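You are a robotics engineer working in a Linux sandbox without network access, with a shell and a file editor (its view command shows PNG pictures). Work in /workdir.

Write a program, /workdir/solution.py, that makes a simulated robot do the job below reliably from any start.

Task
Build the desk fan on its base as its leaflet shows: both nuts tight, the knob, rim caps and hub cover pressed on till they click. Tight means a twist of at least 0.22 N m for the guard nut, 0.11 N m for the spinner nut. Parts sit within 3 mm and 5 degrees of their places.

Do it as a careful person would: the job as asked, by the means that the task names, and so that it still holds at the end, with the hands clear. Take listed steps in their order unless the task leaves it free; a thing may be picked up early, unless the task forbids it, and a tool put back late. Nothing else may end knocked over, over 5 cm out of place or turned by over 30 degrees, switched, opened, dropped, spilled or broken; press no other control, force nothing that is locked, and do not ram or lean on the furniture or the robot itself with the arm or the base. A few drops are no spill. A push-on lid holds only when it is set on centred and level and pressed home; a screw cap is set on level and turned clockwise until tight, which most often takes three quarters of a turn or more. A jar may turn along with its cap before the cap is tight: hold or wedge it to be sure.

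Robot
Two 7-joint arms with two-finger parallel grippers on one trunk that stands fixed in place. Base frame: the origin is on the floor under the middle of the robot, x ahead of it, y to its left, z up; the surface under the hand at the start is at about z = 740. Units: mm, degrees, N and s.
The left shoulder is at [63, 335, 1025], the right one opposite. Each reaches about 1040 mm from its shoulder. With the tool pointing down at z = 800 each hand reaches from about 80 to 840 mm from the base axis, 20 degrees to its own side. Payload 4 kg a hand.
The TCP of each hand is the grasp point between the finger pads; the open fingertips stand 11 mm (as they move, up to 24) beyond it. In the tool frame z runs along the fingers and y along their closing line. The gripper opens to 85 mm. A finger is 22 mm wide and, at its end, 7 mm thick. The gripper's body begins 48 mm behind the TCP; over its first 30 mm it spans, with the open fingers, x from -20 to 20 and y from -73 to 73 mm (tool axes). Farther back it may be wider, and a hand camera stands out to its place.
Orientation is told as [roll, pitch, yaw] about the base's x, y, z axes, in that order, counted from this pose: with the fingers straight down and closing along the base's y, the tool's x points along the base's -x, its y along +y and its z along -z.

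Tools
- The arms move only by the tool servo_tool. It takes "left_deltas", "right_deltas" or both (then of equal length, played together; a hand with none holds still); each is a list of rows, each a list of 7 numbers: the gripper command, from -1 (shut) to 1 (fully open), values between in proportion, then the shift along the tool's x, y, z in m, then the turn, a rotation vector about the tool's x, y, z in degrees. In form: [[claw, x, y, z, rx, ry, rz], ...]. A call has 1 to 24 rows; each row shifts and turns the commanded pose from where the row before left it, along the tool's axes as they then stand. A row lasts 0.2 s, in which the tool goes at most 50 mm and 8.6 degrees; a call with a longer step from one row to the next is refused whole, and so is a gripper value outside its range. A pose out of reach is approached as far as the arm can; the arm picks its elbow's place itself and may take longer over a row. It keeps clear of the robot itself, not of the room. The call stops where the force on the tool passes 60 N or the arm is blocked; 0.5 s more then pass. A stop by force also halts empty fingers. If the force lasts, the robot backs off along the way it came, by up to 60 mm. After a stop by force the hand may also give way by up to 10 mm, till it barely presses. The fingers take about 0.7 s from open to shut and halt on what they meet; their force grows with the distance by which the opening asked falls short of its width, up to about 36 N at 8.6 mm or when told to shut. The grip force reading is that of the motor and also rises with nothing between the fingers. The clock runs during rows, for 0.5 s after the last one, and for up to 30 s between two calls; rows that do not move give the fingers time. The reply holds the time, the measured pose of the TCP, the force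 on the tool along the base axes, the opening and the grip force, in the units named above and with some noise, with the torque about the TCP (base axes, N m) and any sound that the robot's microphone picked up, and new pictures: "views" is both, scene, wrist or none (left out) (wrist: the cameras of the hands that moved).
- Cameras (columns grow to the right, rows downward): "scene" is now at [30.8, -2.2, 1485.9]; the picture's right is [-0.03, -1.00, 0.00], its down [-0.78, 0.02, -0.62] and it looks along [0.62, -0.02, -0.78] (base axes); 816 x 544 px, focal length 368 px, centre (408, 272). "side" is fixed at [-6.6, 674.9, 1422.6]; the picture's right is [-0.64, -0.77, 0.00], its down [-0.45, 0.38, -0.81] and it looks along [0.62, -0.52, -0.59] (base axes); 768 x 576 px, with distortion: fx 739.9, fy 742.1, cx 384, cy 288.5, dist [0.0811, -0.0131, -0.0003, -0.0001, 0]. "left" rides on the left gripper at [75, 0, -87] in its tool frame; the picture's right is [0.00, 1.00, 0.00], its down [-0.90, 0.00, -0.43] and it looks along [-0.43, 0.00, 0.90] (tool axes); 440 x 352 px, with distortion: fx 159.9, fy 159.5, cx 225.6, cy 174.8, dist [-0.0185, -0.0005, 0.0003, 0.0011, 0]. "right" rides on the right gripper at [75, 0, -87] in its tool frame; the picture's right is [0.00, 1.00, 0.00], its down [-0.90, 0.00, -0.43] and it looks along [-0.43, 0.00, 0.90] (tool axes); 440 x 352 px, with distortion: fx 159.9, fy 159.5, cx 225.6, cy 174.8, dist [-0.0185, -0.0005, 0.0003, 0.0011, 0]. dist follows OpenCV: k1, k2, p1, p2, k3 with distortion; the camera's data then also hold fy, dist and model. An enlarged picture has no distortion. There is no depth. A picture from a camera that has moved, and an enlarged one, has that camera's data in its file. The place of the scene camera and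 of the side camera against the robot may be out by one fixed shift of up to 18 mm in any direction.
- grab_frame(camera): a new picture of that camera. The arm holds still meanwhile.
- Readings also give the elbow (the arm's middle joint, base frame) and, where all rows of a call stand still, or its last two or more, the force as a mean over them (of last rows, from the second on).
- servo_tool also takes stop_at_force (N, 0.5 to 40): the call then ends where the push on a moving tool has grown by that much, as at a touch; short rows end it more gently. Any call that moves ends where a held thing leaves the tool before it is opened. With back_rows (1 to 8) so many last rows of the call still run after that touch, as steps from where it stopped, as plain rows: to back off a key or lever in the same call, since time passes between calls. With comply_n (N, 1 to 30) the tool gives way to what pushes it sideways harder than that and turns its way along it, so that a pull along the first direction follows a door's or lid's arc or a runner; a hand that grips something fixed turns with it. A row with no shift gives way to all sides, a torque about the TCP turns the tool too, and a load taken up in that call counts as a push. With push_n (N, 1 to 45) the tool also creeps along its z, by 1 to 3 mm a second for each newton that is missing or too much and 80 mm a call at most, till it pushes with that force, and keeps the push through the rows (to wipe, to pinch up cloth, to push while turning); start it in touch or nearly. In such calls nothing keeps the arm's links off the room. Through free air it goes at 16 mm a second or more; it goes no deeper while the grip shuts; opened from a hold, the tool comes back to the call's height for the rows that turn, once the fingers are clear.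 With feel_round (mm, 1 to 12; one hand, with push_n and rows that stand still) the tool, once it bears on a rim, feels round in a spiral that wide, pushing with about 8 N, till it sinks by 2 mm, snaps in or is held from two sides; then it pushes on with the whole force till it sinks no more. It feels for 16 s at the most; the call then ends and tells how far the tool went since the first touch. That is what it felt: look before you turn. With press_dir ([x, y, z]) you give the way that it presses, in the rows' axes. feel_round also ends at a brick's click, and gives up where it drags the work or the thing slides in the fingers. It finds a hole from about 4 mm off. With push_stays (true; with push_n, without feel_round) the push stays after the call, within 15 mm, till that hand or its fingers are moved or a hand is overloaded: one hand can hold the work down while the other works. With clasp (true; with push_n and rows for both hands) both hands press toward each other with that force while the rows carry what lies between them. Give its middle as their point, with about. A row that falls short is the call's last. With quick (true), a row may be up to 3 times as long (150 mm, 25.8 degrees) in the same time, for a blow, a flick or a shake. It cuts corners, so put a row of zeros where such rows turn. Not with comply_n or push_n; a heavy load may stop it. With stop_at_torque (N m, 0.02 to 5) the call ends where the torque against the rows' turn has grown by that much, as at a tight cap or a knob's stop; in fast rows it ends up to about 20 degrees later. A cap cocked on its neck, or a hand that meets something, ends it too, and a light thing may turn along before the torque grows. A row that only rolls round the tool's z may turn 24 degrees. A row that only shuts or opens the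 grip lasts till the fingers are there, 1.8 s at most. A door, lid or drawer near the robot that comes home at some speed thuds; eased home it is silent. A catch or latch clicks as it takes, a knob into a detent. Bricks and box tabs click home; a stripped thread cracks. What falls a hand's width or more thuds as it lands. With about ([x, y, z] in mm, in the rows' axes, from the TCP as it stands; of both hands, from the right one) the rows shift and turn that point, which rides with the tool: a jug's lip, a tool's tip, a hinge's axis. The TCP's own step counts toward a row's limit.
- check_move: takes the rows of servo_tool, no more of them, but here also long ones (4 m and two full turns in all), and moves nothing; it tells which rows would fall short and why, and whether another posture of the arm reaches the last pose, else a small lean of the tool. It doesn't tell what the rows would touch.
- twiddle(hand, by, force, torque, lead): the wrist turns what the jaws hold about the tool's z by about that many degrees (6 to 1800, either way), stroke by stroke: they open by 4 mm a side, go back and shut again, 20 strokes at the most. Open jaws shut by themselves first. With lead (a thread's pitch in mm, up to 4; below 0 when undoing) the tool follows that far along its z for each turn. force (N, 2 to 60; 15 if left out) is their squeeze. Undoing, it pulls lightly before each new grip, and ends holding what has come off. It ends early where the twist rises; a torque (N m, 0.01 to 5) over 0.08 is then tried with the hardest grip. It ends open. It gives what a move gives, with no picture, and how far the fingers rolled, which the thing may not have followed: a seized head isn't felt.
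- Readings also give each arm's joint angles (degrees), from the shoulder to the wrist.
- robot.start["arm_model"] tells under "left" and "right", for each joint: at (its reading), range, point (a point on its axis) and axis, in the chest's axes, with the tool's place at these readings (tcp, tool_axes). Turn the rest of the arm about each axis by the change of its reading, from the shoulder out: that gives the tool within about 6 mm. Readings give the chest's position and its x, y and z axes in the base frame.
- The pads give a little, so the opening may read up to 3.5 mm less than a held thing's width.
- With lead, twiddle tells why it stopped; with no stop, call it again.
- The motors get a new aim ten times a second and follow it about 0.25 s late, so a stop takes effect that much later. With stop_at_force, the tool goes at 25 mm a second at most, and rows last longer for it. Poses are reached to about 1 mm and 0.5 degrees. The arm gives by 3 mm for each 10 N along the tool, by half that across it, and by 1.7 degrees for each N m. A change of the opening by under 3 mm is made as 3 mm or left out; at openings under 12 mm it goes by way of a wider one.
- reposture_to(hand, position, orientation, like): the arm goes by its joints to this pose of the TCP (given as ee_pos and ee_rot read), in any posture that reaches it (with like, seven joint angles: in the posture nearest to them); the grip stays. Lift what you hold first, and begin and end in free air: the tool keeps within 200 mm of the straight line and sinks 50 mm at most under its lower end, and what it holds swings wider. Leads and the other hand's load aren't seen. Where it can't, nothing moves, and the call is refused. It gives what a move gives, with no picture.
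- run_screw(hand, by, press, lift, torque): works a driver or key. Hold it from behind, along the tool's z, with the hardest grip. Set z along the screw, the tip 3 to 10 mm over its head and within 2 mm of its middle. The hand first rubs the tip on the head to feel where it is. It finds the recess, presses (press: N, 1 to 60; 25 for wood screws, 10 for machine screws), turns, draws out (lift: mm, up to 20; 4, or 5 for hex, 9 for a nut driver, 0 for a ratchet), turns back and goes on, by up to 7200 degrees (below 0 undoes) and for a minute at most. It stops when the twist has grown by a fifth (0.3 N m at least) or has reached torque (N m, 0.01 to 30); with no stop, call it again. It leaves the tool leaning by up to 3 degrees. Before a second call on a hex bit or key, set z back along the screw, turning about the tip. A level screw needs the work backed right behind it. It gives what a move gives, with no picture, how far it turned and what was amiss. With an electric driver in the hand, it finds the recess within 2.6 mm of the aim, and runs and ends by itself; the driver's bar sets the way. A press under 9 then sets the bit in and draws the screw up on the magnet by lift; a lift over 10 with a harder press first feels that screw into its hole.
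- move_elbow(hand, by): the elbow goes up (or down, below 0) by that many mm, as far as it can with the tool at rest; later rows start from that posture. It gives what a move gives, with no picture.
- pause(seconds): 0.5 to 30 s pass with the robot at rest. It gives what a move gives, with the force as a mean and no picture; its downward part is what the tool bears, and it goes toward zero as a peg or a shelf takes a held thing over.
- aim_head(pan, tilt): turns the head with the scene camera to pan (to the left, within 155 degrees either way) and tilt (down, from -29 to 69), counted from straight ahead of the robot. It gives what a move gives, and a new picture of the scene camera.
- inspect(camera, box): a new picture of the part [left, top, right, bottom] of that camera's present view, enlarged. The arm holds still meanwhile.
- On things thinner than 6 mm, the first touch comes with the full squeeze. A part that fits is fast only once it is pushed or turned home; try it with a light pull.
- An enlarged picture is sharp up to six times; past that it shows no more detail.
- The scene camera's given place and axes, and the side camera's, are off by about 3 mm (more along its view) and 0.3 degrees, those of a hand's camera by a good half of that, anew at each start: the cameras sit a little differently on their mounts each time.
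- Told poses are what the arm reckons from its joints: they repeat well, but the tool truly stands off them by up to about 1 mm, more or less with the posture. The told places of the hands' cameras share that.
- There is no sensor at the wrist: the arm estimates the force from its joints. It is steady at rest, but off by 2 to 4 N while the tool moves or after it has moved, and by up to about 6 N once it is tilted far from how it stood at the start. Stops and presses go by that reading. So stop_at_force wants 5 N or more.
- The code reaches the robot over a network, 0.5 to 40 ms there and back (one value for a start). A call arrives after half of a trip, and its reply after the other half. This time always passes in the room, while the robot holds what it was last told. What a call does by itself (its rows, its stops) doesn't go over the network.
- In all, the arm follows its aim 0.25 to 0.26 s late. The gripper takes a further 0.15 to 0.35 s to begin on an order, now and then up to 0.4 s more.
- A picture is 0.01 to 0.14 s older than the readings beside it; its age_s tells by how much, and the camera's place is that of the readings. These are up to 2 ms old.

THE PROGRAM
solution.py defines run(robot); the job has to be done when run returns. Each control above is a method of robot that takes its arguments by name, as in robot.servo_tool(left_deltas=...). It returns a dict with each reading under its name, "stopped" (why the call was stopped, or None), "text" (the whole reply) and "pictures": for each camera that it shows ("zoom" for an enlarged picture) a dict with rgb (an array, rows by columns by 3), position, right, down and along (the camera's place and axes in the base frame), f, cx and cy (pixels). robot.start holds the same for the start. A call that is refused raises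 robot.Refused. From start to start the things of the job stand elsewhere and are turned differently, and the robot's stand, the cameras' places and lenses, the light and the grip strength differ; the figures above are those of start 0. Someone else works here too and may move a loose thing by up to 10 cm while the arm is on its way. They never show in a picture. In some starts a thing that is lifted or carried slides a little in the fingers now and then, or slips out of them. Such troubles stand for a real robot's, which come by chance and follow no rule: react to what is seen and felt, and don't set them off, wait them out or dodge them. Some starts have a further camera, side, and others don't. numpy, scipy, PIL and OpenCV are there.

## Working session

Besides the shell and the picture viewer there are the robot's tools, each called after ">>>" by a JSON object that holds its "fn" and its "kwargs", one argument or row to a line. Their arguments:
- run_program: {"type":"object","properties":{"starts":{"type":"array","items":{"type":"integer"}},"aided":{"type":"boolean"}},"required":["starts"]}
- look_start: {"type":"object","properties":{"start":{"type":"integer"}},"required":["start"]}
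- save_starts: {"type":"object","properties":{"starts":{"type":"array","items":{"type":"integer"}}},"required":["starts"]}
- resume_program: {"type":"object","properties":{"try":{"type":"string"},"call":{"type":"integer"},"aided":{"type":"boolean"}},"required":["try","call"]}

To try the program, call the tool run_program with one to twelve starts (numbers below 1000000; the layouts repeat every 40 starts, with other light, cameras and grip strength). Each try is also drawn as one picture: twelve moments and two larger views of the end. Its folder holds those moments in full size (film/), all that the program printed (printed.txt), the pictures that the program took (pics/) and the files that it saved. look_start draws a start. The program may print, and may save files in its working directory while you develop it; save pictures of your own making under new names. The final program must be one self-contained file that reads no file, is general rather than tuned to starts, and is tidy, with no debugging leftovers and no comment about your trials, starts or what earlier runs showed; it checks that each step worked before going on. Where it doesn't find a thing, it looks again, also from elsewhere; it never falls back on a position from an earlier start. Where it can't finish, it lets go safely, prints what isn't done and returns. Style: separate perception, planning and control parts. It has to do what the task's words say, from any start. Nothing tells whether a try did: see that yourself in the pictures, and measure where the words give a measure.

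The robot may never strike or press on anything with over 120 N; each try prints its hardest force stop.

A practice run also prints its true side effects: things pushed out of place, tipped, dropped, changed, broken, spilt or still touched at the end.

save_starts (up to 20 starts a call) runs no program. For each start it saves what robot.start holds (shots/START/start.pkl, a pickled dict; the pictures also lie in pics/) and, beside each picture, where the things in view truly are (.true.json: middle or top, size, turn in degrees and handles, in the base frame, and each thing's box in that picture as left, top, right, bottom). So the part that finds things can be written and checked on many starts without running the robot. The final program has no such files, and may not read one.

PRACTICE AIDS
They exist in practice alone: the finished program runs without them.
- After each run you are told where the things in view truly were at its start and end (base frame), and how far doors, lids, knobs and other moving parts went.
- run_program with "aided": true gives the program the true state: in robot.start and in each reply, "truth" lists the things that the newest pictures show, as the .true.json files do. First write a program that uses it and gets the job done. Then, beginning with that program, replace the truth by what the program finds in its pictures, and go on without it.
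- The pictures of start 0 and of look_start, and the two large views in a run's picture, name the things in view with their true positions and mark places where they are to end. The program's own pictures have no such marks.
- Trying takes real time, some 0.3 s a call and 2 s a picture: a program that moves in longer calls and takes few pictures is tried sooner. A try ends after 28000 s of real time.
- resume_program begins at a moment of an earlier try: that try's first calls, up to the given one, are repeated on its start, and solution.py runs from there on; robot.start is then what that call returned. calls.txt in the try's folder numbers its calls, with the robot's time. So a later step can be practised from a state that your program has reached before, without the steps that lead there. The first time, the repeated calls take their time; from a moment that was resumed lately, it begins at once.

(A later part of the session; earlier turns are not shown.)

```bash
cd /workdir && cat src/f_measure.py src/g_plan.py
```

```text
# ============================================================================
# Perception, measuring: where a part stands, how it is held, how it is seated
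# ============================================================================

LEVEL = (4, 4, 0.05, 0.02, 0.02, 4)
SLIDING = (4, 4, 0.05, 0.02, 0.02, 0.02)
SINKING = (0.05, 0.05, 4, 0.02, 0.02, 0.02)
UPRIGHT = (4, 4, 4, 0.02, 0.02, 0.02)
FREE = (4, 4, 4, 5, 5, 4)
ENOUGH = 0.48                                    # of an outline, to take a part as found
CLEARLY = 0.08                                   # more of it, to prefer a less likely pose
SOCKET_DARK = 0.2


def turns_of(part, within):
    """The turns to try for a part whose yaw is known within so many degrees."""
    within = min(within, part.period / 2)
    return np.linspace(-within, within, 2 * int(np.ceil(within / 4)) + 1)


def locate(view, model, pose, reach, turns=(0.0,), spread=LEVEL):
    """A level model within reach of a pose, and the share of its outline that is found."""
    pose = slide_to_fit(view, model, pose, reach, turns)
    if reach > 12:
        pose = slide_to_fit(view, model, pose, reach / 5, (-2, 0, 2) if len(turns) > 1 else turns)
    return fit_pose([view], model, pose, spread)


def locate_base(view, pose):
    """The bare base, turned any way, near a spot."""
    model = Model.of(BASE)
    pose = slide_to_fit(view, model, pose, 8, range(0, 360, 5))
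    return max((locate(view, model, Pose.level(pose.p, pose.yaw + turned), 8, turns_of(BASE, 8))
                for turned in (0, 180)), key=lambda fit: fit[1])


def locate_turned(view, model, pose):
    """A model that may have turned any way about its own upright axis."""
    def score(yaw):
        turned = Pose.level(pose.p, yaw)
        outline = Outline(view, model, turned, spacing=8)
        if not len(outline.points):
            return 0.0
        offsets, strength = outline.find(turned, 5)
        return (strength * (np.abs(offsets) < 4)).mean()

    yaw = max(pose.yaw + np.arange(0, 360, 3), key=score)
    unturned, support = fit_pose([view], model, pose, LEVEL)
    return max((unturned, support + CLEARLY),
               *(locate(view, model, Pose.level(pose.p, yaw + quarter), 3, (-2, -1, 0, 1, 2))
                 for quarter in range(0, 360, 90)), key=lambda fit: fit[1])


def socket_darkness(view, plug, end):
    """How much darker a plug's end face is inside its socket's edge than outside, as a log."""
    ring = _ring(1, 0.2)[0]
    inner, outer = (view.sample(view.cues, view.project(end(ring * radius))[None])[0, :, 0]
                    for radius in (plug.socket - 1.5, plug.socket + 2))
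    return float(np.log((outer + 6) / (inner + 6)).mean())


def locate_loose(view, part, pose, near):
    """A part near a pose on its ground: the part in the stance that it has, its pose, its support.

    A lying plug keeps the way round that it had, unless one of its ends is in plain sight.
    """
    plug = part.upright
    standing, support = locate(view, Model.of(plug, near), pose, 18, turns_of(plug, 45))
    if not plug.socket:
        return plug, standing, support
    lying, lying_support = locate(view, Model.of(plug.lying, near), pose, 18, range(-90, 90, 6))
    if lying_support < support + CLEARLY:
        inverted = socket_darkness(view, plug, standing.shifted(UP * plug.height)) > SOCKET_DARK
        return plug.inverted if inverted else plug, standing, support
    for way in (lying, lying @ Pose(R=turn(UP * 180))):
        end = way @ Pose((plug.height / 2, 0, plug.radius), turn([0, 90, 0]))
        if unit(view.pose.p - end.p) @ end.R[:, 2] > 0.25:
            is_open = socket_darkness(view, plug, end) > SOCKET_DARK
            return plug.lying, way @ Pose(R=turn(UP * (0 if is_open else 180))), lying_support
    return plug.lying, lying, lying_support


def locate_held(view, part, pose, near):
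    """A part in the fingers. It counts as slid along them only where that shows clearly."""
    model = Model.of(part, near)
    firm, support = locate(view, model, pose, 8, turns_of(part, 8))
    slid, slid_support = fit_pose([view], model, firm, FREE if part.period else UPRIGHT)
    moved = np.abs(part.bounds(slid, 0) - part.bounds(firm, 0))[:, 2].max()
    if moved > 1.8 and slid_support > support + CLEARLY * (0.6 if part.period else -0.3):
        return slid, slid_support
    return firm, support


def locate_seated(view, part, low, high, near):
    """A part on its seat, between two poses."""
    model = Model.of(part, near)
    if part.period:
        pose, _ = locate(view, model, low, 5, turns_of(part, 6))
        return fit_pose([view], model, pose, FREE)
    starts = [low.shifted(UP * dz) for dz in np.arange(0, high.p[2] - low.p[2] + 1.5, 1.5)]
    pose, _ = max((fit_pose([view], model, start, SINKING) for start in starts),
                  key=lambda fit: fit[1])
    return fit_pose([view], model, pose, SLIDING)


# ============================================================================
# Planning: the leaflet's steps, what stands where, and how the hands take things
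# ============================================================================

REST_Z, TRAVEL_Z, HOVER_Z = 1090.0, 985.0, 840.0
FINGER_ROOM = 11.0


class Step:
    """One part onto its host. Heights are those of the part's foot over the table: where it
    meets the fan, where it comes to rest, and where it is once pressed or screwed home."""

    def __init__(self, part, host, mouth, rest, home=None, at=(0, 0, 0), torque=None):
        self.part, self.host, self.at, self.torque = part, host, np.array(at, float), torque
        self.mouth, self.rest, self.home = mouth, rest, home or rest
        self.clicks = home is not None and torque is None


LEAFLET = [
    Step(KNOB, BASE, 40, 29, home=28.3, at=SPINDLE),
    Step(REAR_GUARD, BASE, 157, 100.2),
    Step(GUARD_NUT, BASE, 157, 110, home=104.2, torque=0.45),
    Step(PROPELLER, BASE, 157, 121),
    Step(SPINNER, BASE, 157, 153, home=147, torque=0.22),
    Step(DOME, REAR_GUARD, 163, 136.2),
    *[Step(RIM_CAP, REAR_GUARD, 152, 143, home=142.2, at=heading(a) * PEG_CIRCLE)
      for a in PEG_ANGLES],
    Step(HUB_COVER, DOME, 183, 171.3, home=170.3),
]


class Thing:
    """A part and where it is."""

    def __init__(self, part, pose):
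        self.part, self.pose = part, pose


class World:
    """The table, the loose things on it, and the fan with the parts that it has so far."""

    def __init__(self):
        self.table, self.fan = None, None
        self.built, self.loose = [(BASE, Pose())], []

    def fan_parts(self):
        return [(part, self.fan @ local) for part, local in self.built]

    def fan_bounds(self, margin):
        """Points round the fan, to frame a picture."""
        plate = self.fan([np.r_[corner, 0] + heading(a) * (30 + margin)
                          for corner in PLATE_CORNERS for a in range(0, 360, 45)])
        return np.concatenate([plate, self.fan([[0, 0, BASE.height + margin]]),
                               *(part.bounds(pose, margin) for part, pose in self.fan_parts()[1:])])

    def parts(self, but=None):
        return self.fan_parts() + [(t.part, t.pose) for t in self.loose if t is not but]

    def loose_ones(self, part):
        return [thing for thing in self.loose if thing.part is part]

    def seat(self, step, height):
        """The pose of a step's part, at this height over the table."""
        host = self.fan @ next(local for part, local in self.built if part is step.host)
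        return Pose.level(np.r_[host(step.at)[:2], TABLE_Z + height], host.yaw + bearing(step.at))

    def heights(self, points, parts):
        """The top of whatever stands on the table at these points."""
        heights = self.table.height(points)
        for part, pose in parts:
            near = np.linalg.norm(points[:, :2] - pose.p[:2], axis=1) < part.radius + 5
            if near.any():
                eye = pose.p + 1e5 * UP
                rays = unit(points[near] - eye)
                tops = eye[2] + first_hit(eye, rays, [(part.cover, pose)])[0] * rays[:, 2]
                heights[near] = np.maximum(heights[near], tops)
        return heights


def hand_hull(width, margin):
    """Points under each piece of a hand that opens round something so wide, in the tool frame."""
    tip, half = fingertip(width), width / 2
    back = half + FINGER_ROOM / 2
    sheets = [(-38, 38, -38, 38, -75), (58, 102, -20, 20, -75), (30, 78, -47, 47, -138),
              (-46, 46, -46, 46, -170), (-20, 20, -back - 42, back + 42, tip - 52)]
    for reach, thick, z in ((11, 7, tip), (14, 15, tip - 18), (15, 27, tip - 34)):
        sheets += [(-reach, reach, half + margin, back + thick, z),
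                   (-reach, reach, -back - thick, -half - margin, z)]
    return np.array([[(x, y, z + (0.5 if z == tip else margin))
                      for x in np.linspace(x0 - margin, x1 + margin, 7)
                      for y in np.linspace(y0 - margin, y1 + margin, 7)]
                     for x0, x1, y0, y1, z in sheets])


def crowding(world, parts, tools, width):
    """For each tool pose, a cost that grows as the hand comes near other things."""
    costs = np.zeros(len(tools))
    for margin, weight in ((0, 20), (3, 4), (9, 1)):
        hull = hand_hull(width, margin)
        points = np.array([tool(hull) for tool in tools])
        hits = (world.heights(points.reshape(-1, 3), parts).reshape(points.shape[:3])
                > points[..., 2])
        costs += weight * (hits.any(2) + 2 * hits.mean(2)).sum(1)
    return costs


class Reach:
    """Where an arm can put its tool, from the robot's model of it."""

    def __init__(self, model, chest):
        joints = np.array(model["point"])
        self.shoulder = chest + joints[1]
        self.length = np.linalg.norm(joints[[3, 5]] - joints[[1, 3]], axis=1).sum() - 14
        self.hand = np.linalg.norm(model["tcp"] - joints[5])

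    def outward(self, point):
        return unit((point - self.shoulder) * [1, 1, 0])

    def distance(self, point):
        return float(np.linalg.norm((point - self.shoulder)[:2]))

    def shortfall(self, tool):
        """How much nearer to the shoulder the wrist would have to be."""
        wrist = tool([0, 0, -self.hand])
        level = np.sqrt(max(self.length ** 2 - (wrist - self.shoulder)[2] ** 2, 0))
        return max(self.distance(wrist) - level, 0.0)

    def drawn_in(self, tool):
        return tool.shifted(-self.outward(tool.p) * self.shortfall(tool))

    def over(self, point, z, roll=0.0, yaw=None):
        """Fingers down over a point, at a yaw or so far from the middle of the last joint's range."""
        yaw = bearing(self.outward(point)) + 180 + roll if yaw is None else yaw
        return self.drawn_in(tool_pose([*point[:2], z], yaw))

    def elbow_up(self, point):
        """Roughly the first six joints' angles with the elbow on top and the tool over a point."""
        return [-bearing(self.outward(point)), 15.0, 0.0, 90.0, 0.0, 75.0]

    def leant(self, tool, pivot):
        """The pose, with the wrist leant toward the shoulder about a pivot till it is in reach."""
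        axis = np.cross(self.outward(tool.p), UP)
        for angle in np.arange(0, 30.1, 1.0):
            swing = turn(axis * angle)
            leant = Pose(pivot + swing @ (tool.p - pivot) + UP * 0.2 * angle, swing @ tool.R)
            if not self.shortfall(leant):
                break
        return leant

    def strain(self, tool):
        """A cost for a pose out of reach, or near the end of the last joint's range."""
        roll = abs(wrap(bearing(tool.R[:, 0]) - bearing(self.outward(tool.p))))
        return 5 * self.shortfall(tool) + roll / 120 + max(roll - 135, 0) ** 2 / 40


def plan_grip(world, reach, thing, offset=0.0):
    """The tool pose that takes a thing best; its middle lies offset from the pads' middle."""
    part, pose = thing.part, thing.pose
    holds = part.holds or [Pose.level((0, 0, 0), yaw) for yaw in range(0, 360, 10)]
    over_rim = RIM_Z + 1.5 - pose.p[2]
    tips = [part.tips] + ([over_rim] if part.tips < over_rim < part.height - 3 else [])
    tools, costs = [], []
    for height in tips:
        for hold in holds:
            between = pose(hold.p + UP * height)
            tool = tool_pose(between + UP * fingertip(part.width), pose.yaw + hold.yaw)
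            tool = reach.leant(tool @ Pose((offset, 0, 0)), between)
            tools.append(tool)
            askew = abs(tool.R[2, 1]) * max(part.width, 30)
            sag = 3 * abs(tool.R[:, 0] @ pose.R[:, 0]) if part is BASE else 0
            costs.append(reach.strain(tool) + 3 * askew + 40 * (1 + tool.R[2, 2]) + sag
                         + 1.0 * (height - part.tips))
    others = [(other, at) for other, at in world.parts(but=thing) if other is not BASE
              or part is not BASE]
    return tools[np.argmin(costs + crowding(world, others, tools, part.width))]


def expected_grasp(tool, thing):
    """A thing's pose in the tool's frame, once the pads have centred and squared it."""
    part, grasp = thing.part, tool.inverse() @ thing.pose
    axis = unit(grasp.R[:, 2] * [1, 0, 1])
    along = grasp.R[:, 0] if part.period else np.array([-1.0, 0.0, 0.0])
    across = unit(np.cross(axis, along))
    foot = grasp.p if part.holds else grasp.p * [1, 0, 1]
    return Pose(foot, np.stack([np.cross(across, axis), across, axis], 1))


def plan_placing(world, reach, part, grasp, seat, lift=25.0):
    """The turn of a seat at which a held part goes onto it best, and the cost of that."""
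    seats = [seat @ Pose.level((0, 0, 0), yaw) for yaw in np.arange(0, 360, part.period or 15)]
    tools = [turned @ grasp.inverse() for turned in seats]
    costs = crowding(world, world.parts(), tools, part.width)
    costs += [reach.strain(tool.shifted(UP * lift)) + reach.distance(tool.p) / 200
              for tool in tools]
    return seat.inverse() @ seats[costs.argmin()], costs.min()


def plan_offset(world, reach, step):
    """A rim cap is held at that edge of the pads which will face the fan."""
    if step.part is not RIM_CAP:
        return 0.0
    height = step.part.tips + fingertip(step.part.width)
    seat = world.seat(step, step.rest)
    return min((4.5, -4.5), key=lambda offset: plan_placing(
        world, reach, step.part, Pose((-offset, 0, height), FINGERS_DOWN), seat)[1])


def plan_lookout(reach, part, grasp, tool):
    """A pose high over the seat from which the held part leaves the fan in sight."""
    high = Pose([*tool.p[:2], TRAVEL_Z], tool.R)
    if part.radius < 30:
        return reach.drawn_in(high)
    sides = (np.sign(grasp.p[1]),) if part.holds else (1, -1)
    aside = [reach.drawn_in(high @ Pose((-30, side * (part.radius + 30), 0))) for side in sides]
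    return min(aside, key=lambda pose: reach.distance(pose.p))


def plan_press_way(world, reach, step):
    """Down, leant against the arm's own give and toward the shaft, so the fan does not rock."""
    seat = world.seat(step, 0).p
    return -UP - 0.1 * reach.outward(seat) + 0.1 * (world.fan.p - seat) / PEG_CIRCLE * (step.part is RIM_CAP)


def plan_clear_spot(world, reach, part, near):
    """Flat room for a part and the hand that takes it, as near to a point as there is any."""
    ring = np.array([heading(a) * share for a in range(0, 360, 20) for share in (0.4, 0.7, 1)])
    spots = np.array([(x, y, TABLE_Z) for x in range(280, 760, 20) for y in range(-560, 561, 20)],
                     float)
    around = (spots[:, None] + ring * (part.radius + 35)).reshape(-1, 3)
    heights = world.heights(around, world.parts()).reshape(len(spots), -1)
    distances = np.array([reach.distance(spot) for spot in spots])
    costs = (100 * np.ptp(heights, axis=1) + 100 * (heights.max(1) > TRAY_Z)
             + 10 * np.clip(np.abs(distances - 480) - 160, 0, None)
             + 10 * np.clip(210 - np.linalg.norm(spots - world.fan.p, axis=1), 0, None)
             + np.linalg.norm((spots - near)[:, :2], axis=1))
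    spot = spots[costs.argmin()]
    return np.r_[spot[:2], world.table.ground(spot)]


def plan_base_shift(world, reaches):
    """A shift over free table that brings the base well within the reach of both hands."""
    def outline(margin):
        return world.fan([np.r_[corner, 0] + heading(a) * (30 + margin)
                          for corner in PLATE_CORNERS for a in range(0, 360, 30)]
                         + [(x, side * (61.5 + margin), 0) for x in (0, 31, 62) for side in (1, -1)])

    loose = [(thing.part, thing.pose) for thing in world.loose]
    shifts = [np.array([x, y, 0.0]) for x in range(0, -330, -10) for y in range(-100, 101, 10)]

    def cost(shift):
        shaft = world.fan.p + shift
        way = np.concatenate([outline(3) + share * shift for share in np.linspace(0.1, 1, 10)])
        on_the_way = world.heights(way, loose)
        return (30 * ((on_the_way > TABLE_Z) & (on_the_way < CLUTTER_Z)).sum()
                + 200 * (world.heights(outline(8) + shift, loose) > TABLE_Z).sum()
                + 20 * (world.table.height(outline(25) + shift) == CLUTTER_Z).sum()
                + sum(2 * max(reach.distance(shaft) - 580, 0) for reach in reaches)
                + sum(2 * max(190 - np.linalg.norm((pose.p - shaft)[:2]), 0) for _, pose in loose)
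                + 0.1 * np.linalg.norm(shift) + 10 * shift.any())

    return min(shifts, key=cost)


def plan_steadying(world, reach):
    """A leant pose whose shut fingertips rest on the base's plate, clear of the other hand."""
    side = np.sign(world.fan.inverse()(reach.shoulder)[1])
    spot = world.fan([100, side * 41, 28.2])
    tools, costs = [], []
    for swing in (-15, 0, 15, 30, 45):
        outward = world.fan.yaw + side * (90 - swing)
        for lean in (40, 50):
            for roll in (0, 60, -60, 90, -90):
                tool = tool_pose(spot, outward, lean) @ Pose((0, 0, -fingertip(0)), turn(UP * roll))
                tools.append(tool)
                hull = tool(hand_hull(0, 0).reshape(-1, 3)) - world.fan.p
                swept = (np.linalg.norm(hull[:, :2], axis=1) < 125) & (hull[:, 2] > 160)
                cramped = max(330 - np.linalg.norm(tool([0, 0, -reach.hand]) - reach.shoulder), 0)
                costs.append(5 * reach.shortfall(tool) + swept.sum() + cramped / 3
                             + abs(roll) / 60 + abs(swing - 15) / 30)
    raised = [tool.shifted(UP * 14) for tool in tools]
    return tools[np.argmin(costs + crowding(world, world.parts(), raised, 0))]
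```

```bash
cd /workdir && cat src/h_control.py tmp/trace.py
```

```text
# ============================================================================
# Control: the robot's tools behind a small interface
# ============================================================================

ROW_SHIFT, ROW_TURN, ROW_ROLL, MAX_ROWS = 45.0, 8.0, 22.0, 24
GENTLY = 12.0                                    # mm a row, near things
STROKE_ROWS = 11
STROKE_FEED = STROKE_ROWS * ROW_ROLL / 360       # the threads have a pitch of 1 mm
TOUCH = 7.0


class Trouble(Exception):
    """A step did not go as it should."""


def row_motion(row):
    """The motion that a row asks for. The robot takes rows to 0.1 mm and 0.01 degrees."""
    return Pose(1000 * np.array(row[1:4]), turn(row[4:]))


class Link:
    """The robot with its newest readings, and the count of the clicks that it has heard."""

    def __init__(self, robot):
        self.robot, self.reading, self.clicks = robot, dict(robot.start), 0

    def call(self, tool, **arguments):
        try:
            reply = getattr(self.robot, tool)(**arguments)
        except self.robot.Refused as refusal:
            raise Trouble(f"{tool} was refused: {refusal}") from None
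        self.reading.update(reply)
        self.clicks += any(word in str(reply.get("heard")) for word in ("snap", "click"))
        return reply


class Camera:
    """One camera: takes enlarged pictures of places in the room."""

    def __init__(self, link, name):
        self.link, self.name = link, name
        self.whole = link.robot.start["pictures"][name]
        self.mount, self.gains = Pose(), np.ones(3)

    def pose(self):
        return camera_pose(self.whole)

    def screens(self):
        return []

    def view(self, picture):
        return View(picture, self.mount, self.gains, self.screens())

    def look(self, points=None):
        """A view that just holds these points, or all that the camera sees."""
        size = np.array(self.whole["rgb"].shape[1::-1])
        low, high = np.zeros(2), size.astype(float)
        if points is not None:
            local = (self.pose() @ self.mount).inverse()(points)
            pixels = (local[:, :2] / np.maximum(local[:, 2:], 10) * self.whole["f"]
                      + [self.whole["cx"], self.whole["cy"]])
            pixels = np.clip(pixels, 0, size)
            span = size * np.clip((np.ptp(pixels, axis=0) / size).max(), 1 / 6, 1)
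            low = np.clip((pixels.min(0) + pixels.max(0) - span) / 2, 0, size - span)
            high = low + span
        box = [int(round(v)) for v in (*low, *high)]
        return self.view(self.link.call("inspect", camera=self.name, box=box)["pictures"]["zoom"])


class HeadCamera(Camera):

    def aim(self, pan, tilt):
        self.whole = self.link.call("aim_head", pan=pan, tilt=tilt)["pictures"]["scene"]


class HandCamera(Camera):

    def __init__(self, link, arm):
        super().__init__(link, arm.side)
        self.arm = arm
        self.in_tool = arm.pose.inverse() @ camera_pose(self.whole)

    def pose(self):
        return self.arm.pose @ self.in_tool

    def screens(self):
        return [(hand_solids(self.arm.opening), self.arm.pose)]


class Arm:
    """One arm: straight moves of its tool, its gripper, and its camera."""

    def __init__(self, link, side):
        self.link, self.side = link, side
        model = link.robot.start["arm_model"][side]
        self.reach = Reach(model, np.array(link.reading["chest position"]))
        self.wrist_sense = -np.sign(np.dot(model["axis"][6], model["tool_axes"][2]))
        self.claw, self.aim = 1.0, self.pose
        self.held, self.grasp = None, None
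        self.camera = HandCamera(link, self)

    def read(self, name):
        return np.array(self.link.reading[f"{self.side}_{name}"], float)

    @property
    def pose(self):
        attitude = Rotation.from_euler("xyz", self.read("ee_rot"), degrees=True).as_matrix()
        return Pose(self.read("ee_pos"), attitude @ FINGERS_DOWN)

    @property
    def opening(self):
        return float(self.read("gripper_width"))

    @property
    def push(self):
        return float(self.read("wrist_force")[2])

    @property
    def wrist(self):
        """The last joint's angle, counted the way the tool's yaw is."""
        return float(self.wrist_sense * self.read("joint angles")[6])

    @property
    def lean(self):
        return 180 - self.aim.tilt

    @property
    def swivel(self):
        """How far the elbow has swung from the top."""
        joints = self.read("joint angles")
        return abs(joints[2]) if joints[1] > 0 else 180.0

    def holds(self, part):
        return abs(self.opening - part.width) < 2.0

    def _yaw_change(self, target):
        """The way round to the target's yaw that keeps the last joint within its range."""
        change = wrap(yaw_and_tilt(target)[0] - yaw_and_tilt(self.aim)[0])
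        swing = wrap(bearing(self.reach.outward(target.p)) - bearing(self.reach.outward(self.aim.p)))
        if abs(change) < 10 and abs(swing) < 10:
            return change
        return min((change - 360, change, change + 360), key=lambda c: abs(self.wrist + c - swing))

    def rows_to(self, target, step=ROW_SHIFT):
        start = self.aim
        (yaw, tilt), (_, end_tilt) = yaw_and_tilt(start), yaw_and_tilt(target)
        change = self._yaw_change(target)
        count = int(np.ceil(max(np.linalg.norm(target.p - start.p) / step, 1e-3,
                                (abs(change) + np.linalg.norm(end_tilt - tilt)) / ROW_TURN)))
        rows, before = [], start
        for share in np.arange(1, count + 1) / count:
            pose = Pose(start.p + share * (target.p - start.p),
                        turn(tilt + share * (end_tilt - tilt)) @ turn(UP * (yaw + share * change))
                        @ FINGERS_DOWN)
            change_in_tool = before.inverse() @ pose
            rows.append([self.claw, *np.round(change_in_tool.p / 1000, 4),
                         *np.round(rotvec_of(change_in_tool.R), 2)])
            before = before @ row_motion(rows[-1])
        return rows

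    def play(self, rows, **options):
        """Runs rows; gives the reason for a stop, or None."""
        for first in range(0, len(rows), MAX_ROWS):
            batch = [[float(v) for v in row] for row in rows[first:first + MAX_ROWS]]
            reply = self.link.call("servo_tool", **{f"{self.side}_deltas": batch}, **options)
            if reply["stopped"]:
                self.aim = self.pose
                return reply["stopped"]
            for row in batch:
                self.aim = self.aim @ row_motion(row)
        return None

    def still(self, count=1):
        return [[self.claw, 0, 0, 0, 0, 0, 0]] * count

    def move(self, target, step=ROW_SHIFT):
        """A move through free air that has to arrive, with whatever the hand holds.

        Each arrival also draws the aim toward the reading, so that the two do not drift apart.
        """
        for _ in range(3):
            stopped = self.play(self.rows_to(target, step) + self.still())
            if stopped:
                raise Trouble(f"the {self.side} arm was stopped: {stopped}")
            if self.held and not self.holds(self.held):
                raise Trouble(f"the {self.held.name} is no longer held as it was")
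            miss = np.r_[self.pose.p - target.p, rotvec_of(self.pose.R @ target.R.T)]
            arrived = np.linalg.norm(miss[:3]) < 1.6 and np.linalg.norm(miss[3:]) < 1.0
            self.aim = self.aim.nudged(miss * (0.4 if arrived else 0.9))
            if arrived:
                return
        if np.linalg.norm(miss[:3]) > 4 or np.linalg.norm(miss[3:]) > 2:
            raise Trouble(f"the {self.side} arm does not reach {target.p.round()}")

    def rise(self, z=TRAVEL_Z, step=ROW_SHIFT):
        if self.aim.p[2] < z - 1:
            self.move(self.reach.drawn_in(Pose([*self.aim.p[:2], z], self.aim.R)), step)

    def is_over(self, target):
        return (np.linalg.norm((target.p - self.aim.p)[:2]) < 20
                and abs(self._yaw_change(target)) < 15)

    def travel(self, target):
        """Up, across over everything on the table, and down to the target."""
        if not self.is_over(target):
            self.rise()
            if self.swivel > 80 and self.lean < 2:
                self.right_elbow()
            if target.p[2] < TRAVEL_Z - 1:
                self.move(self.reach.drawn_in(Pose([*target.p[:2], TRAVEL_Z], target.R)))
        self.move(target, GENTLY if target.p[2] < TRAVEL_Z - 1 else ROW_SHIFT)

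    def right_elbow(self):
        """High over the table, brings the elbow back on top: swung far round, it limits the reach."""
        self.rise(REST_Z)
        like = self.reach.elbow_up(self.aim.p) + [float(self.read("joint angles")[6])]
        try:
            self.link.call("reposture_to", hand=self.side, position=self.read("ee_pos").tolist(),
                           orientation=self.read("ee_rot").tolist(), like=like)
        except Trouble:
            self.link.call("move_elbow", hand=self.side, by=200)
        self.aim = self.pose

    def park(self):
        rest = self.reach.over(np.array([400, 480 * np.sign(self.reach.shoulder[1]), 0]), REST_Z)
        if np.linalg.norm(self.aim.p - rest.p) > 5:
            self.travel(rest)
            if self.swivel > 25:
                self.right_elbow()

    def feel(self, target, force=TOUCH, step=4.0):
        """Moves toward the target till something is touched; tells whether it was."""
        return self.play(self.rows_to(target, step), stop_at_force=force) is not None

    def lower(self, target, forces, low_enough, step=4.0):
        """Feels down to the target. Stopped above a height, it goes on with the next force."""
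        for force in forces:
            touched = self.feel(target, force, step)
            if not touched or self.pose.p[2] < low_enough:
                break
        return touched

    def _push_down(self, rows, force, **options):
        self.play(self.still(rows), push_n=force, press_dir=(-UP @ self.aim.R).tolist(), **options)
        self.aim = self.pose

    def bear_down(self, force):
        """Pushes straight down, and keeps that up while the other hand works."""
        self._push_down(8, force, push_stays=True)

    def feel_round(self):
        """With the held part on the brink of its seat, feels round till it sinks."""
        self._push_down(2, 8, feel_round=3)

    def set_opening(self, opening):
        """The opening that the fingers take with the next rows."""
        self.claw = float(np.clip(opening / 42.5 - 1, -1, 1))

    def grip(self, opening):
        self.set_opening(opening)
        self.play(self.still())

    def let_go(self, part):
        self.held = None
        self.grip(part.width + FINGER_ROOM)

    def stroke_yaw(self):
        """The yaw from which a stroke stays in the middle of the last joint's range."""
        return yaw_and_tilt(self.aim)[0] + STROKE_ROWS * ROW_ROLL / 2 - self.wrist

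    def stroke(self, width, feed):
        """One light grip that turns a nut clockwise and follows it down, then back with open jaws."""
        sinks = np.diff(np.round(np.linspace(0, feed, STROKE_ROWS + 1) / 1000, 4))
        self.set_opening(width - 3)
        rows = self.still() + [[self.claw, 0, 0, sink, 0, 0, ROW_ROLL] for sink in sinks]
        self.set_opening(width + FINGER_ROOM)
        rows += self.still() + [[self.claw, 0, 0, 0, 0, 0, -ROW_ROLL]] * STROKE_ROWS
        stopped = self.play(rows)
        if stopped:
            raise Trouble(f"the {self.side} arm was stopped: {stopped}")

    def twiddle(self, by, torque):
        """Turns a nut on with the wrist's own strokes; tells whether it came to a stop."""
        reply = self.link.call("twiddle", hand=self.side, by=by, torque=torque, lead=1.0)
        self.aim = self.pose
        self.set_opening(self.opening)
        return bool(reply["stopped"])


# ---------------- development trace (never part of the final file)
import os, time, traceback, pickle
np.set_printoptions(suppress=True, precision=1, linewidth=200)
_T = dict(link=None, n=0)
import builtins
_F = open('trace.txt', 'w', buffering=1)
def _log(*a): builtins.print(f"[{_T['link'].reading['clock']:6.1f} #{_T.get('calls',0)}]", *a, file=_F)
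def print(*a):
    _log('>>>', *a)
    if not str(a[0]).startswith('Fitted'): builtins.print(str(a[0])[:110])
def _truth(part, pose):
    tp = true_poses(_T['link'].reading.get('truth') or [], part)
    if not tp: return ''
    t = min(tp, key=lambda t: np.linalg.norm(t.p - pose.p))
    tilt = [u['tilt'] for u in _T['link'].reading['truth'] if u['name'] == TRUE_NAMES.get(part.name, part.name) and np.linalg.norm(np.array(u['centre'][:2]) - t.p[:2]) < 40]
    return f"err {(pose.p - t.p)}" + (f" TRUETILT {tilt[0]}" if tilt and tilt[0] else '') + (f" yaw {wrap(pose.yaw - t.yaw, part.period):.1f}" if part.period else '')
_call = Link.call
def call(self, tool, **kw):
    _T['link'] = self; _T['calls'] = _T.get('calls', 0) + 1
    r = _call(self, tool, **kw)
    side = 'left' if 'left_deltas' in kw or kw.get('hand') == 'left' else 'right'
    if r.get('stopped') or r.get('heard') or tool == 'twiddle':
        _log('  ', tool, side, 'touch' if 'as much as was asked' in str(r.get('stopped')) else str(r.get('stopped'))[:90], r.get('heard') or '', '| p', np.array(r[side + '_ee_pos']), 'F', np.array(r[side + '_wrist_force']), 'w', r[side + '_gripper_width'], *([r.get('fingers rolled'), r.get('strokes')] if tool == 'twiddle' else []))
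    return r
Link.call = call
def _wrap_fit(name):
    f = globals()[name]
    def g(view, what, *a, **k):
        depth = _T.get('depth', 0); _T['depth'] = depth + 1; t0 = time.process_time()
        pose, s = f(view, what, *a, **k)
        _T['depth'] = depth
        if depth == 0:
            model = what if isinstance(what, Model) else Model.of(BASE) if name == 'locate_base' else Model.of(what, a[-1])
            start = what if name == 'locate_base' else a[0]
            part = model.members[0][0]; _T['n'] += 1; tag = f"o{_T['n']:03d}_{name}_{part.name.replace(' ', '_')}"
            _log('  ', tag, show(pose), f"s {s:.2f} moved {pose.p - start.p}", _truth(part, pose), f"cpu {time.process_time() - t0:.1f}")
            overlay(view, model, pose, tag, 1.0)
            if name == 'locate_held':
                fp, fs = fit_pose([view], model, pose, FREE); _log('      free', fp.p - pose.p, f"tilt {fp.tilt:.1f} s {fs:.2f}")
            pickle.dump(dict(name=name, picture=view.picture, pose=(view.pose.p, view.pose.R), gains=view.rgb.sum((0, 1)) / view.picture['rgb'].sum((0, 1)), start=(start.p, start.R), fit=(pose.p, pose.R), support=s,
                members=[(q.name, l.p, l.R) for q, l in model.members], near=[(q.name, l.p, l.R) for q, l in model.near], hand=[(h.p, h.R) for _, h in view.screens], truth=_T['link'].reading.get('truth'),
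                widths=[_T['link'].reading[k + '_gripper_width'] for k in ('left', 'right')], tools=[_T['link'].reading[k + '_ee_pos'] for k in ('left', 'right')]) | dict(picture={k: v for k, v in view.picture.items() if k != 'rgb'}, png=cv2.imencode('.jpg', view.picture['rgb'], [cv2.IMWRITE_JPEG_QUALITY, 96])[1]), open(tag + '.pkl', 'wb'))
        return pose, s
    globals()[name] = g
for _n in ('locate', 'locate_base', 'locate_held', 'locate_seated', 'locate_turned'): _wrap_fit(_n)
def _wrap_method(cls, name, after=None):
    f = getattr(cls, name)
    def g(self, *a, **k):
        if _T['link'] and not after: _log(name, *[getattr(x, 'side', None) or getattr(getattr(x, 'part', None), 'name', '') for x in a])
        r = f(self, *a, **k)
        if after: after(self, r, *a, **k)
        return r
    setattr(cls, name, g)
for _n in ('find_base', 'draw_base_near', 'calibrate', 'take', 'set_down', 'put_on', 'press', 'steady', 'screw', 'free_hands', 'survey'): _wrap_method(Job, _n)
_wrap_method(Job, 'calibrate', lambda s, r, arm: _log('   mount', arm.camera.mount.p, rotvec_of(arm.camera.mount.R).round(2).tolist(), show(s.world.fan), _truth(BASE, s.world.fan), 'gains', arm.camera.gains.round(2).tolist()))
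_wrap_method(Job, 'find_base', lambda s, r: _log('   head mount', s.head.mount.p))
_wrap_method(Job, 'spot_loose', lambda s, r, v: _log('   loose', [(t.part.name, t.pose.p[:2].round().tolist()) for t in s.world.loose]))
_wrap_method(Job, 'take', lambda s, r, arm, th, *a: _log('   gripped', arm.pose.p, arm.read('ee_rot'), 'w', arm.opening, 'wrist', round(arm.wrist), 'grasp', arm.grasp.p))
_wrap_method(Arm, 'lower', lambda s, r, t, *a, **k: _log('   lowered', s.side, 'touch', r, 'at', s.pose.p - t.p, 'F', s.read('wrist_force'), 'foot', (s.pose @ s.grasp).p - UP * TABLE_Z if s.held else ''))
_wrap_method(Arm, 'stroke', lambda s, r, *a: _log('   stroke', s.pose.p, 'wrist', round(s.wrist), 'F', s.read('wrist_force'), 'helperF', np.array(s.link.reading[('right' if s.side == 'left' else 'left') + '_wrist_force'])))
_play = Arm.play
def play(self, rows, **o):
    r = _play(self, rows, **o)
    if abs(self.push) > 12 and not r and not o.get('push_stays') and len(rows) > 2 and not getattr(self, 'held', None) is BASE: _log('   push', self.side, self.read('wrist_force'), 'p', self.pose.p)
    return r
Arm.play = play
_move = Arm.move
def move(self, target, *a):
    n = _T.get('calls', 0); rows = len(self.rows_to(target, *a)) + 1
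    try: _move(self, target, *a)
    except Trouble:
        _log('   MOVE FAILED', self.side, target.p, self.pose.p - target.p, self.read('joint angles').round(), 'w', self.opening); raise
    if _T['calls'] - n > (rows + 23) // 24: _log('   (move repeated)', self.side, target.p, self.pose.p - target.p, self.read('joint angles').round())
Arm.move = move

_wrap_method(Arm, 'right_elbow', lambda s, r: _log('   right_elbow', s.side, s.pose.p, s.read('joint angles').round()))
_wrap_method(Arm, 'feel_round', lambda s, r: _log('   FELT ROUND', s.side, 'foot', (s.pose @ s.grasp).p - UP * TABLE_Z, s.read('wrist_force'), [l[:200] for l in s.link.reading['text'].splitlines() if not l.startswith(('left', 'right', 'chest', 'head', 'clock'))]))
_wrap_method(Job, 'search')
def _true_loose(s, r, v):
    _log('   true ', [(t['name'][:9], t['centre'], t['tilt']) for t in s.link.reading.get('truth') or [] if t['name'] in [TRUE_NAMES.get(st.part.name, st.part.name) for st in s.steps[:1]]])
_wrap_method(Job, 'spot_loose', _true_loose)

# ---- state dumps, for resuming
def _pp(p): return None if p is None else (p.p, p.R)
def _dump(job):
    w = job.world; n = _T.get('calls', 0)
    st = dict(start={k: v for k, v in job.link.robot.start.items()}, steps=len(job.steps), fan=_pp(w.fan), built=[(q.name, _pp(l)) for q, l in w.built],
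              loose=[(t.part.name, _pp(t.pose)) for t in w.loose], table=w.table and dict(vars(w.table)), clicks=job.link.clicks,
              job={k: v for k, v in vars(job).items() if isinstance(v, (int, float, bool))}, whole=job.head.whole,
              cams=[(_pp(c.mount), c.gains) for c in (job.head, job.arms[0].camera, job.arms[1].camera)],
              arms=[(_pp(a.aim), a.claw, a.held and a.held.name, _pp(a.grasp)) for a in job.arms])
    import gzip; pickle.dump(st, gzip.open(f'state_{n}.pkl.gz', 'wb', 1)); _log('   STATE', n)
_free = Job.free_hands
def _free_hands(self):
    _dump(self); return _free(self)
Job.free_hands = _free_hands
_fit = Job.fit
def _fit_step(self, step, again):
    if not again: _dump(self)
    return _fit(self, step, again)
Job.fit = _fit_step
class _Shim:
    def __init__(s, robot, start): s._r, s.start = robot, start
    def __getattr__(s, k): return getattr(s._r, k)
def resumed_job(robot, folder, n):
    import gzip; st = pickle.load(gzip.open(f'/workdir/runs/{folder}/state_{n}.pkl.gz', 'rb'))
    parts = {q.name: q for q in (BASE, *SPOTTING_ORDER)}; P = lambda t: None if t is None else Pose(*t)
    job = Job(_Shim(robot, st['start'])); w = job.world
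    job.link.reading.update(robot.start); job.link.clicks = st['clicks']; _T['link'] = job.link; _T['calls'] = n
    job.steps = job.steps[len(job.steps) - st['steps']:]; vars(job).update(st['job']); job.head.whole = st['whole']
    w.fan = P(st['fan']); w.built = [(parts[q], P(l)) for q, l in st['built']]; w.loose = [Thing(parts[q], P(l)) for q, l in st['loose']]
    if st['table']: w.table = Table.__new__(Table); vars(w.table).update(st['table'])
    for c, (m, g) in zip((job.head, job.arms[0].camera, job.arms[1].camera), st['cams']): c.mount, c.gains = P(m), g
    for a, (aim, claw, held, grasp) in zip(job.arms, st['arms']): a.aim, a.claw, a.held, a.grasp = P(aim), claw, parts.get(held), P(grasp)
    return job
```

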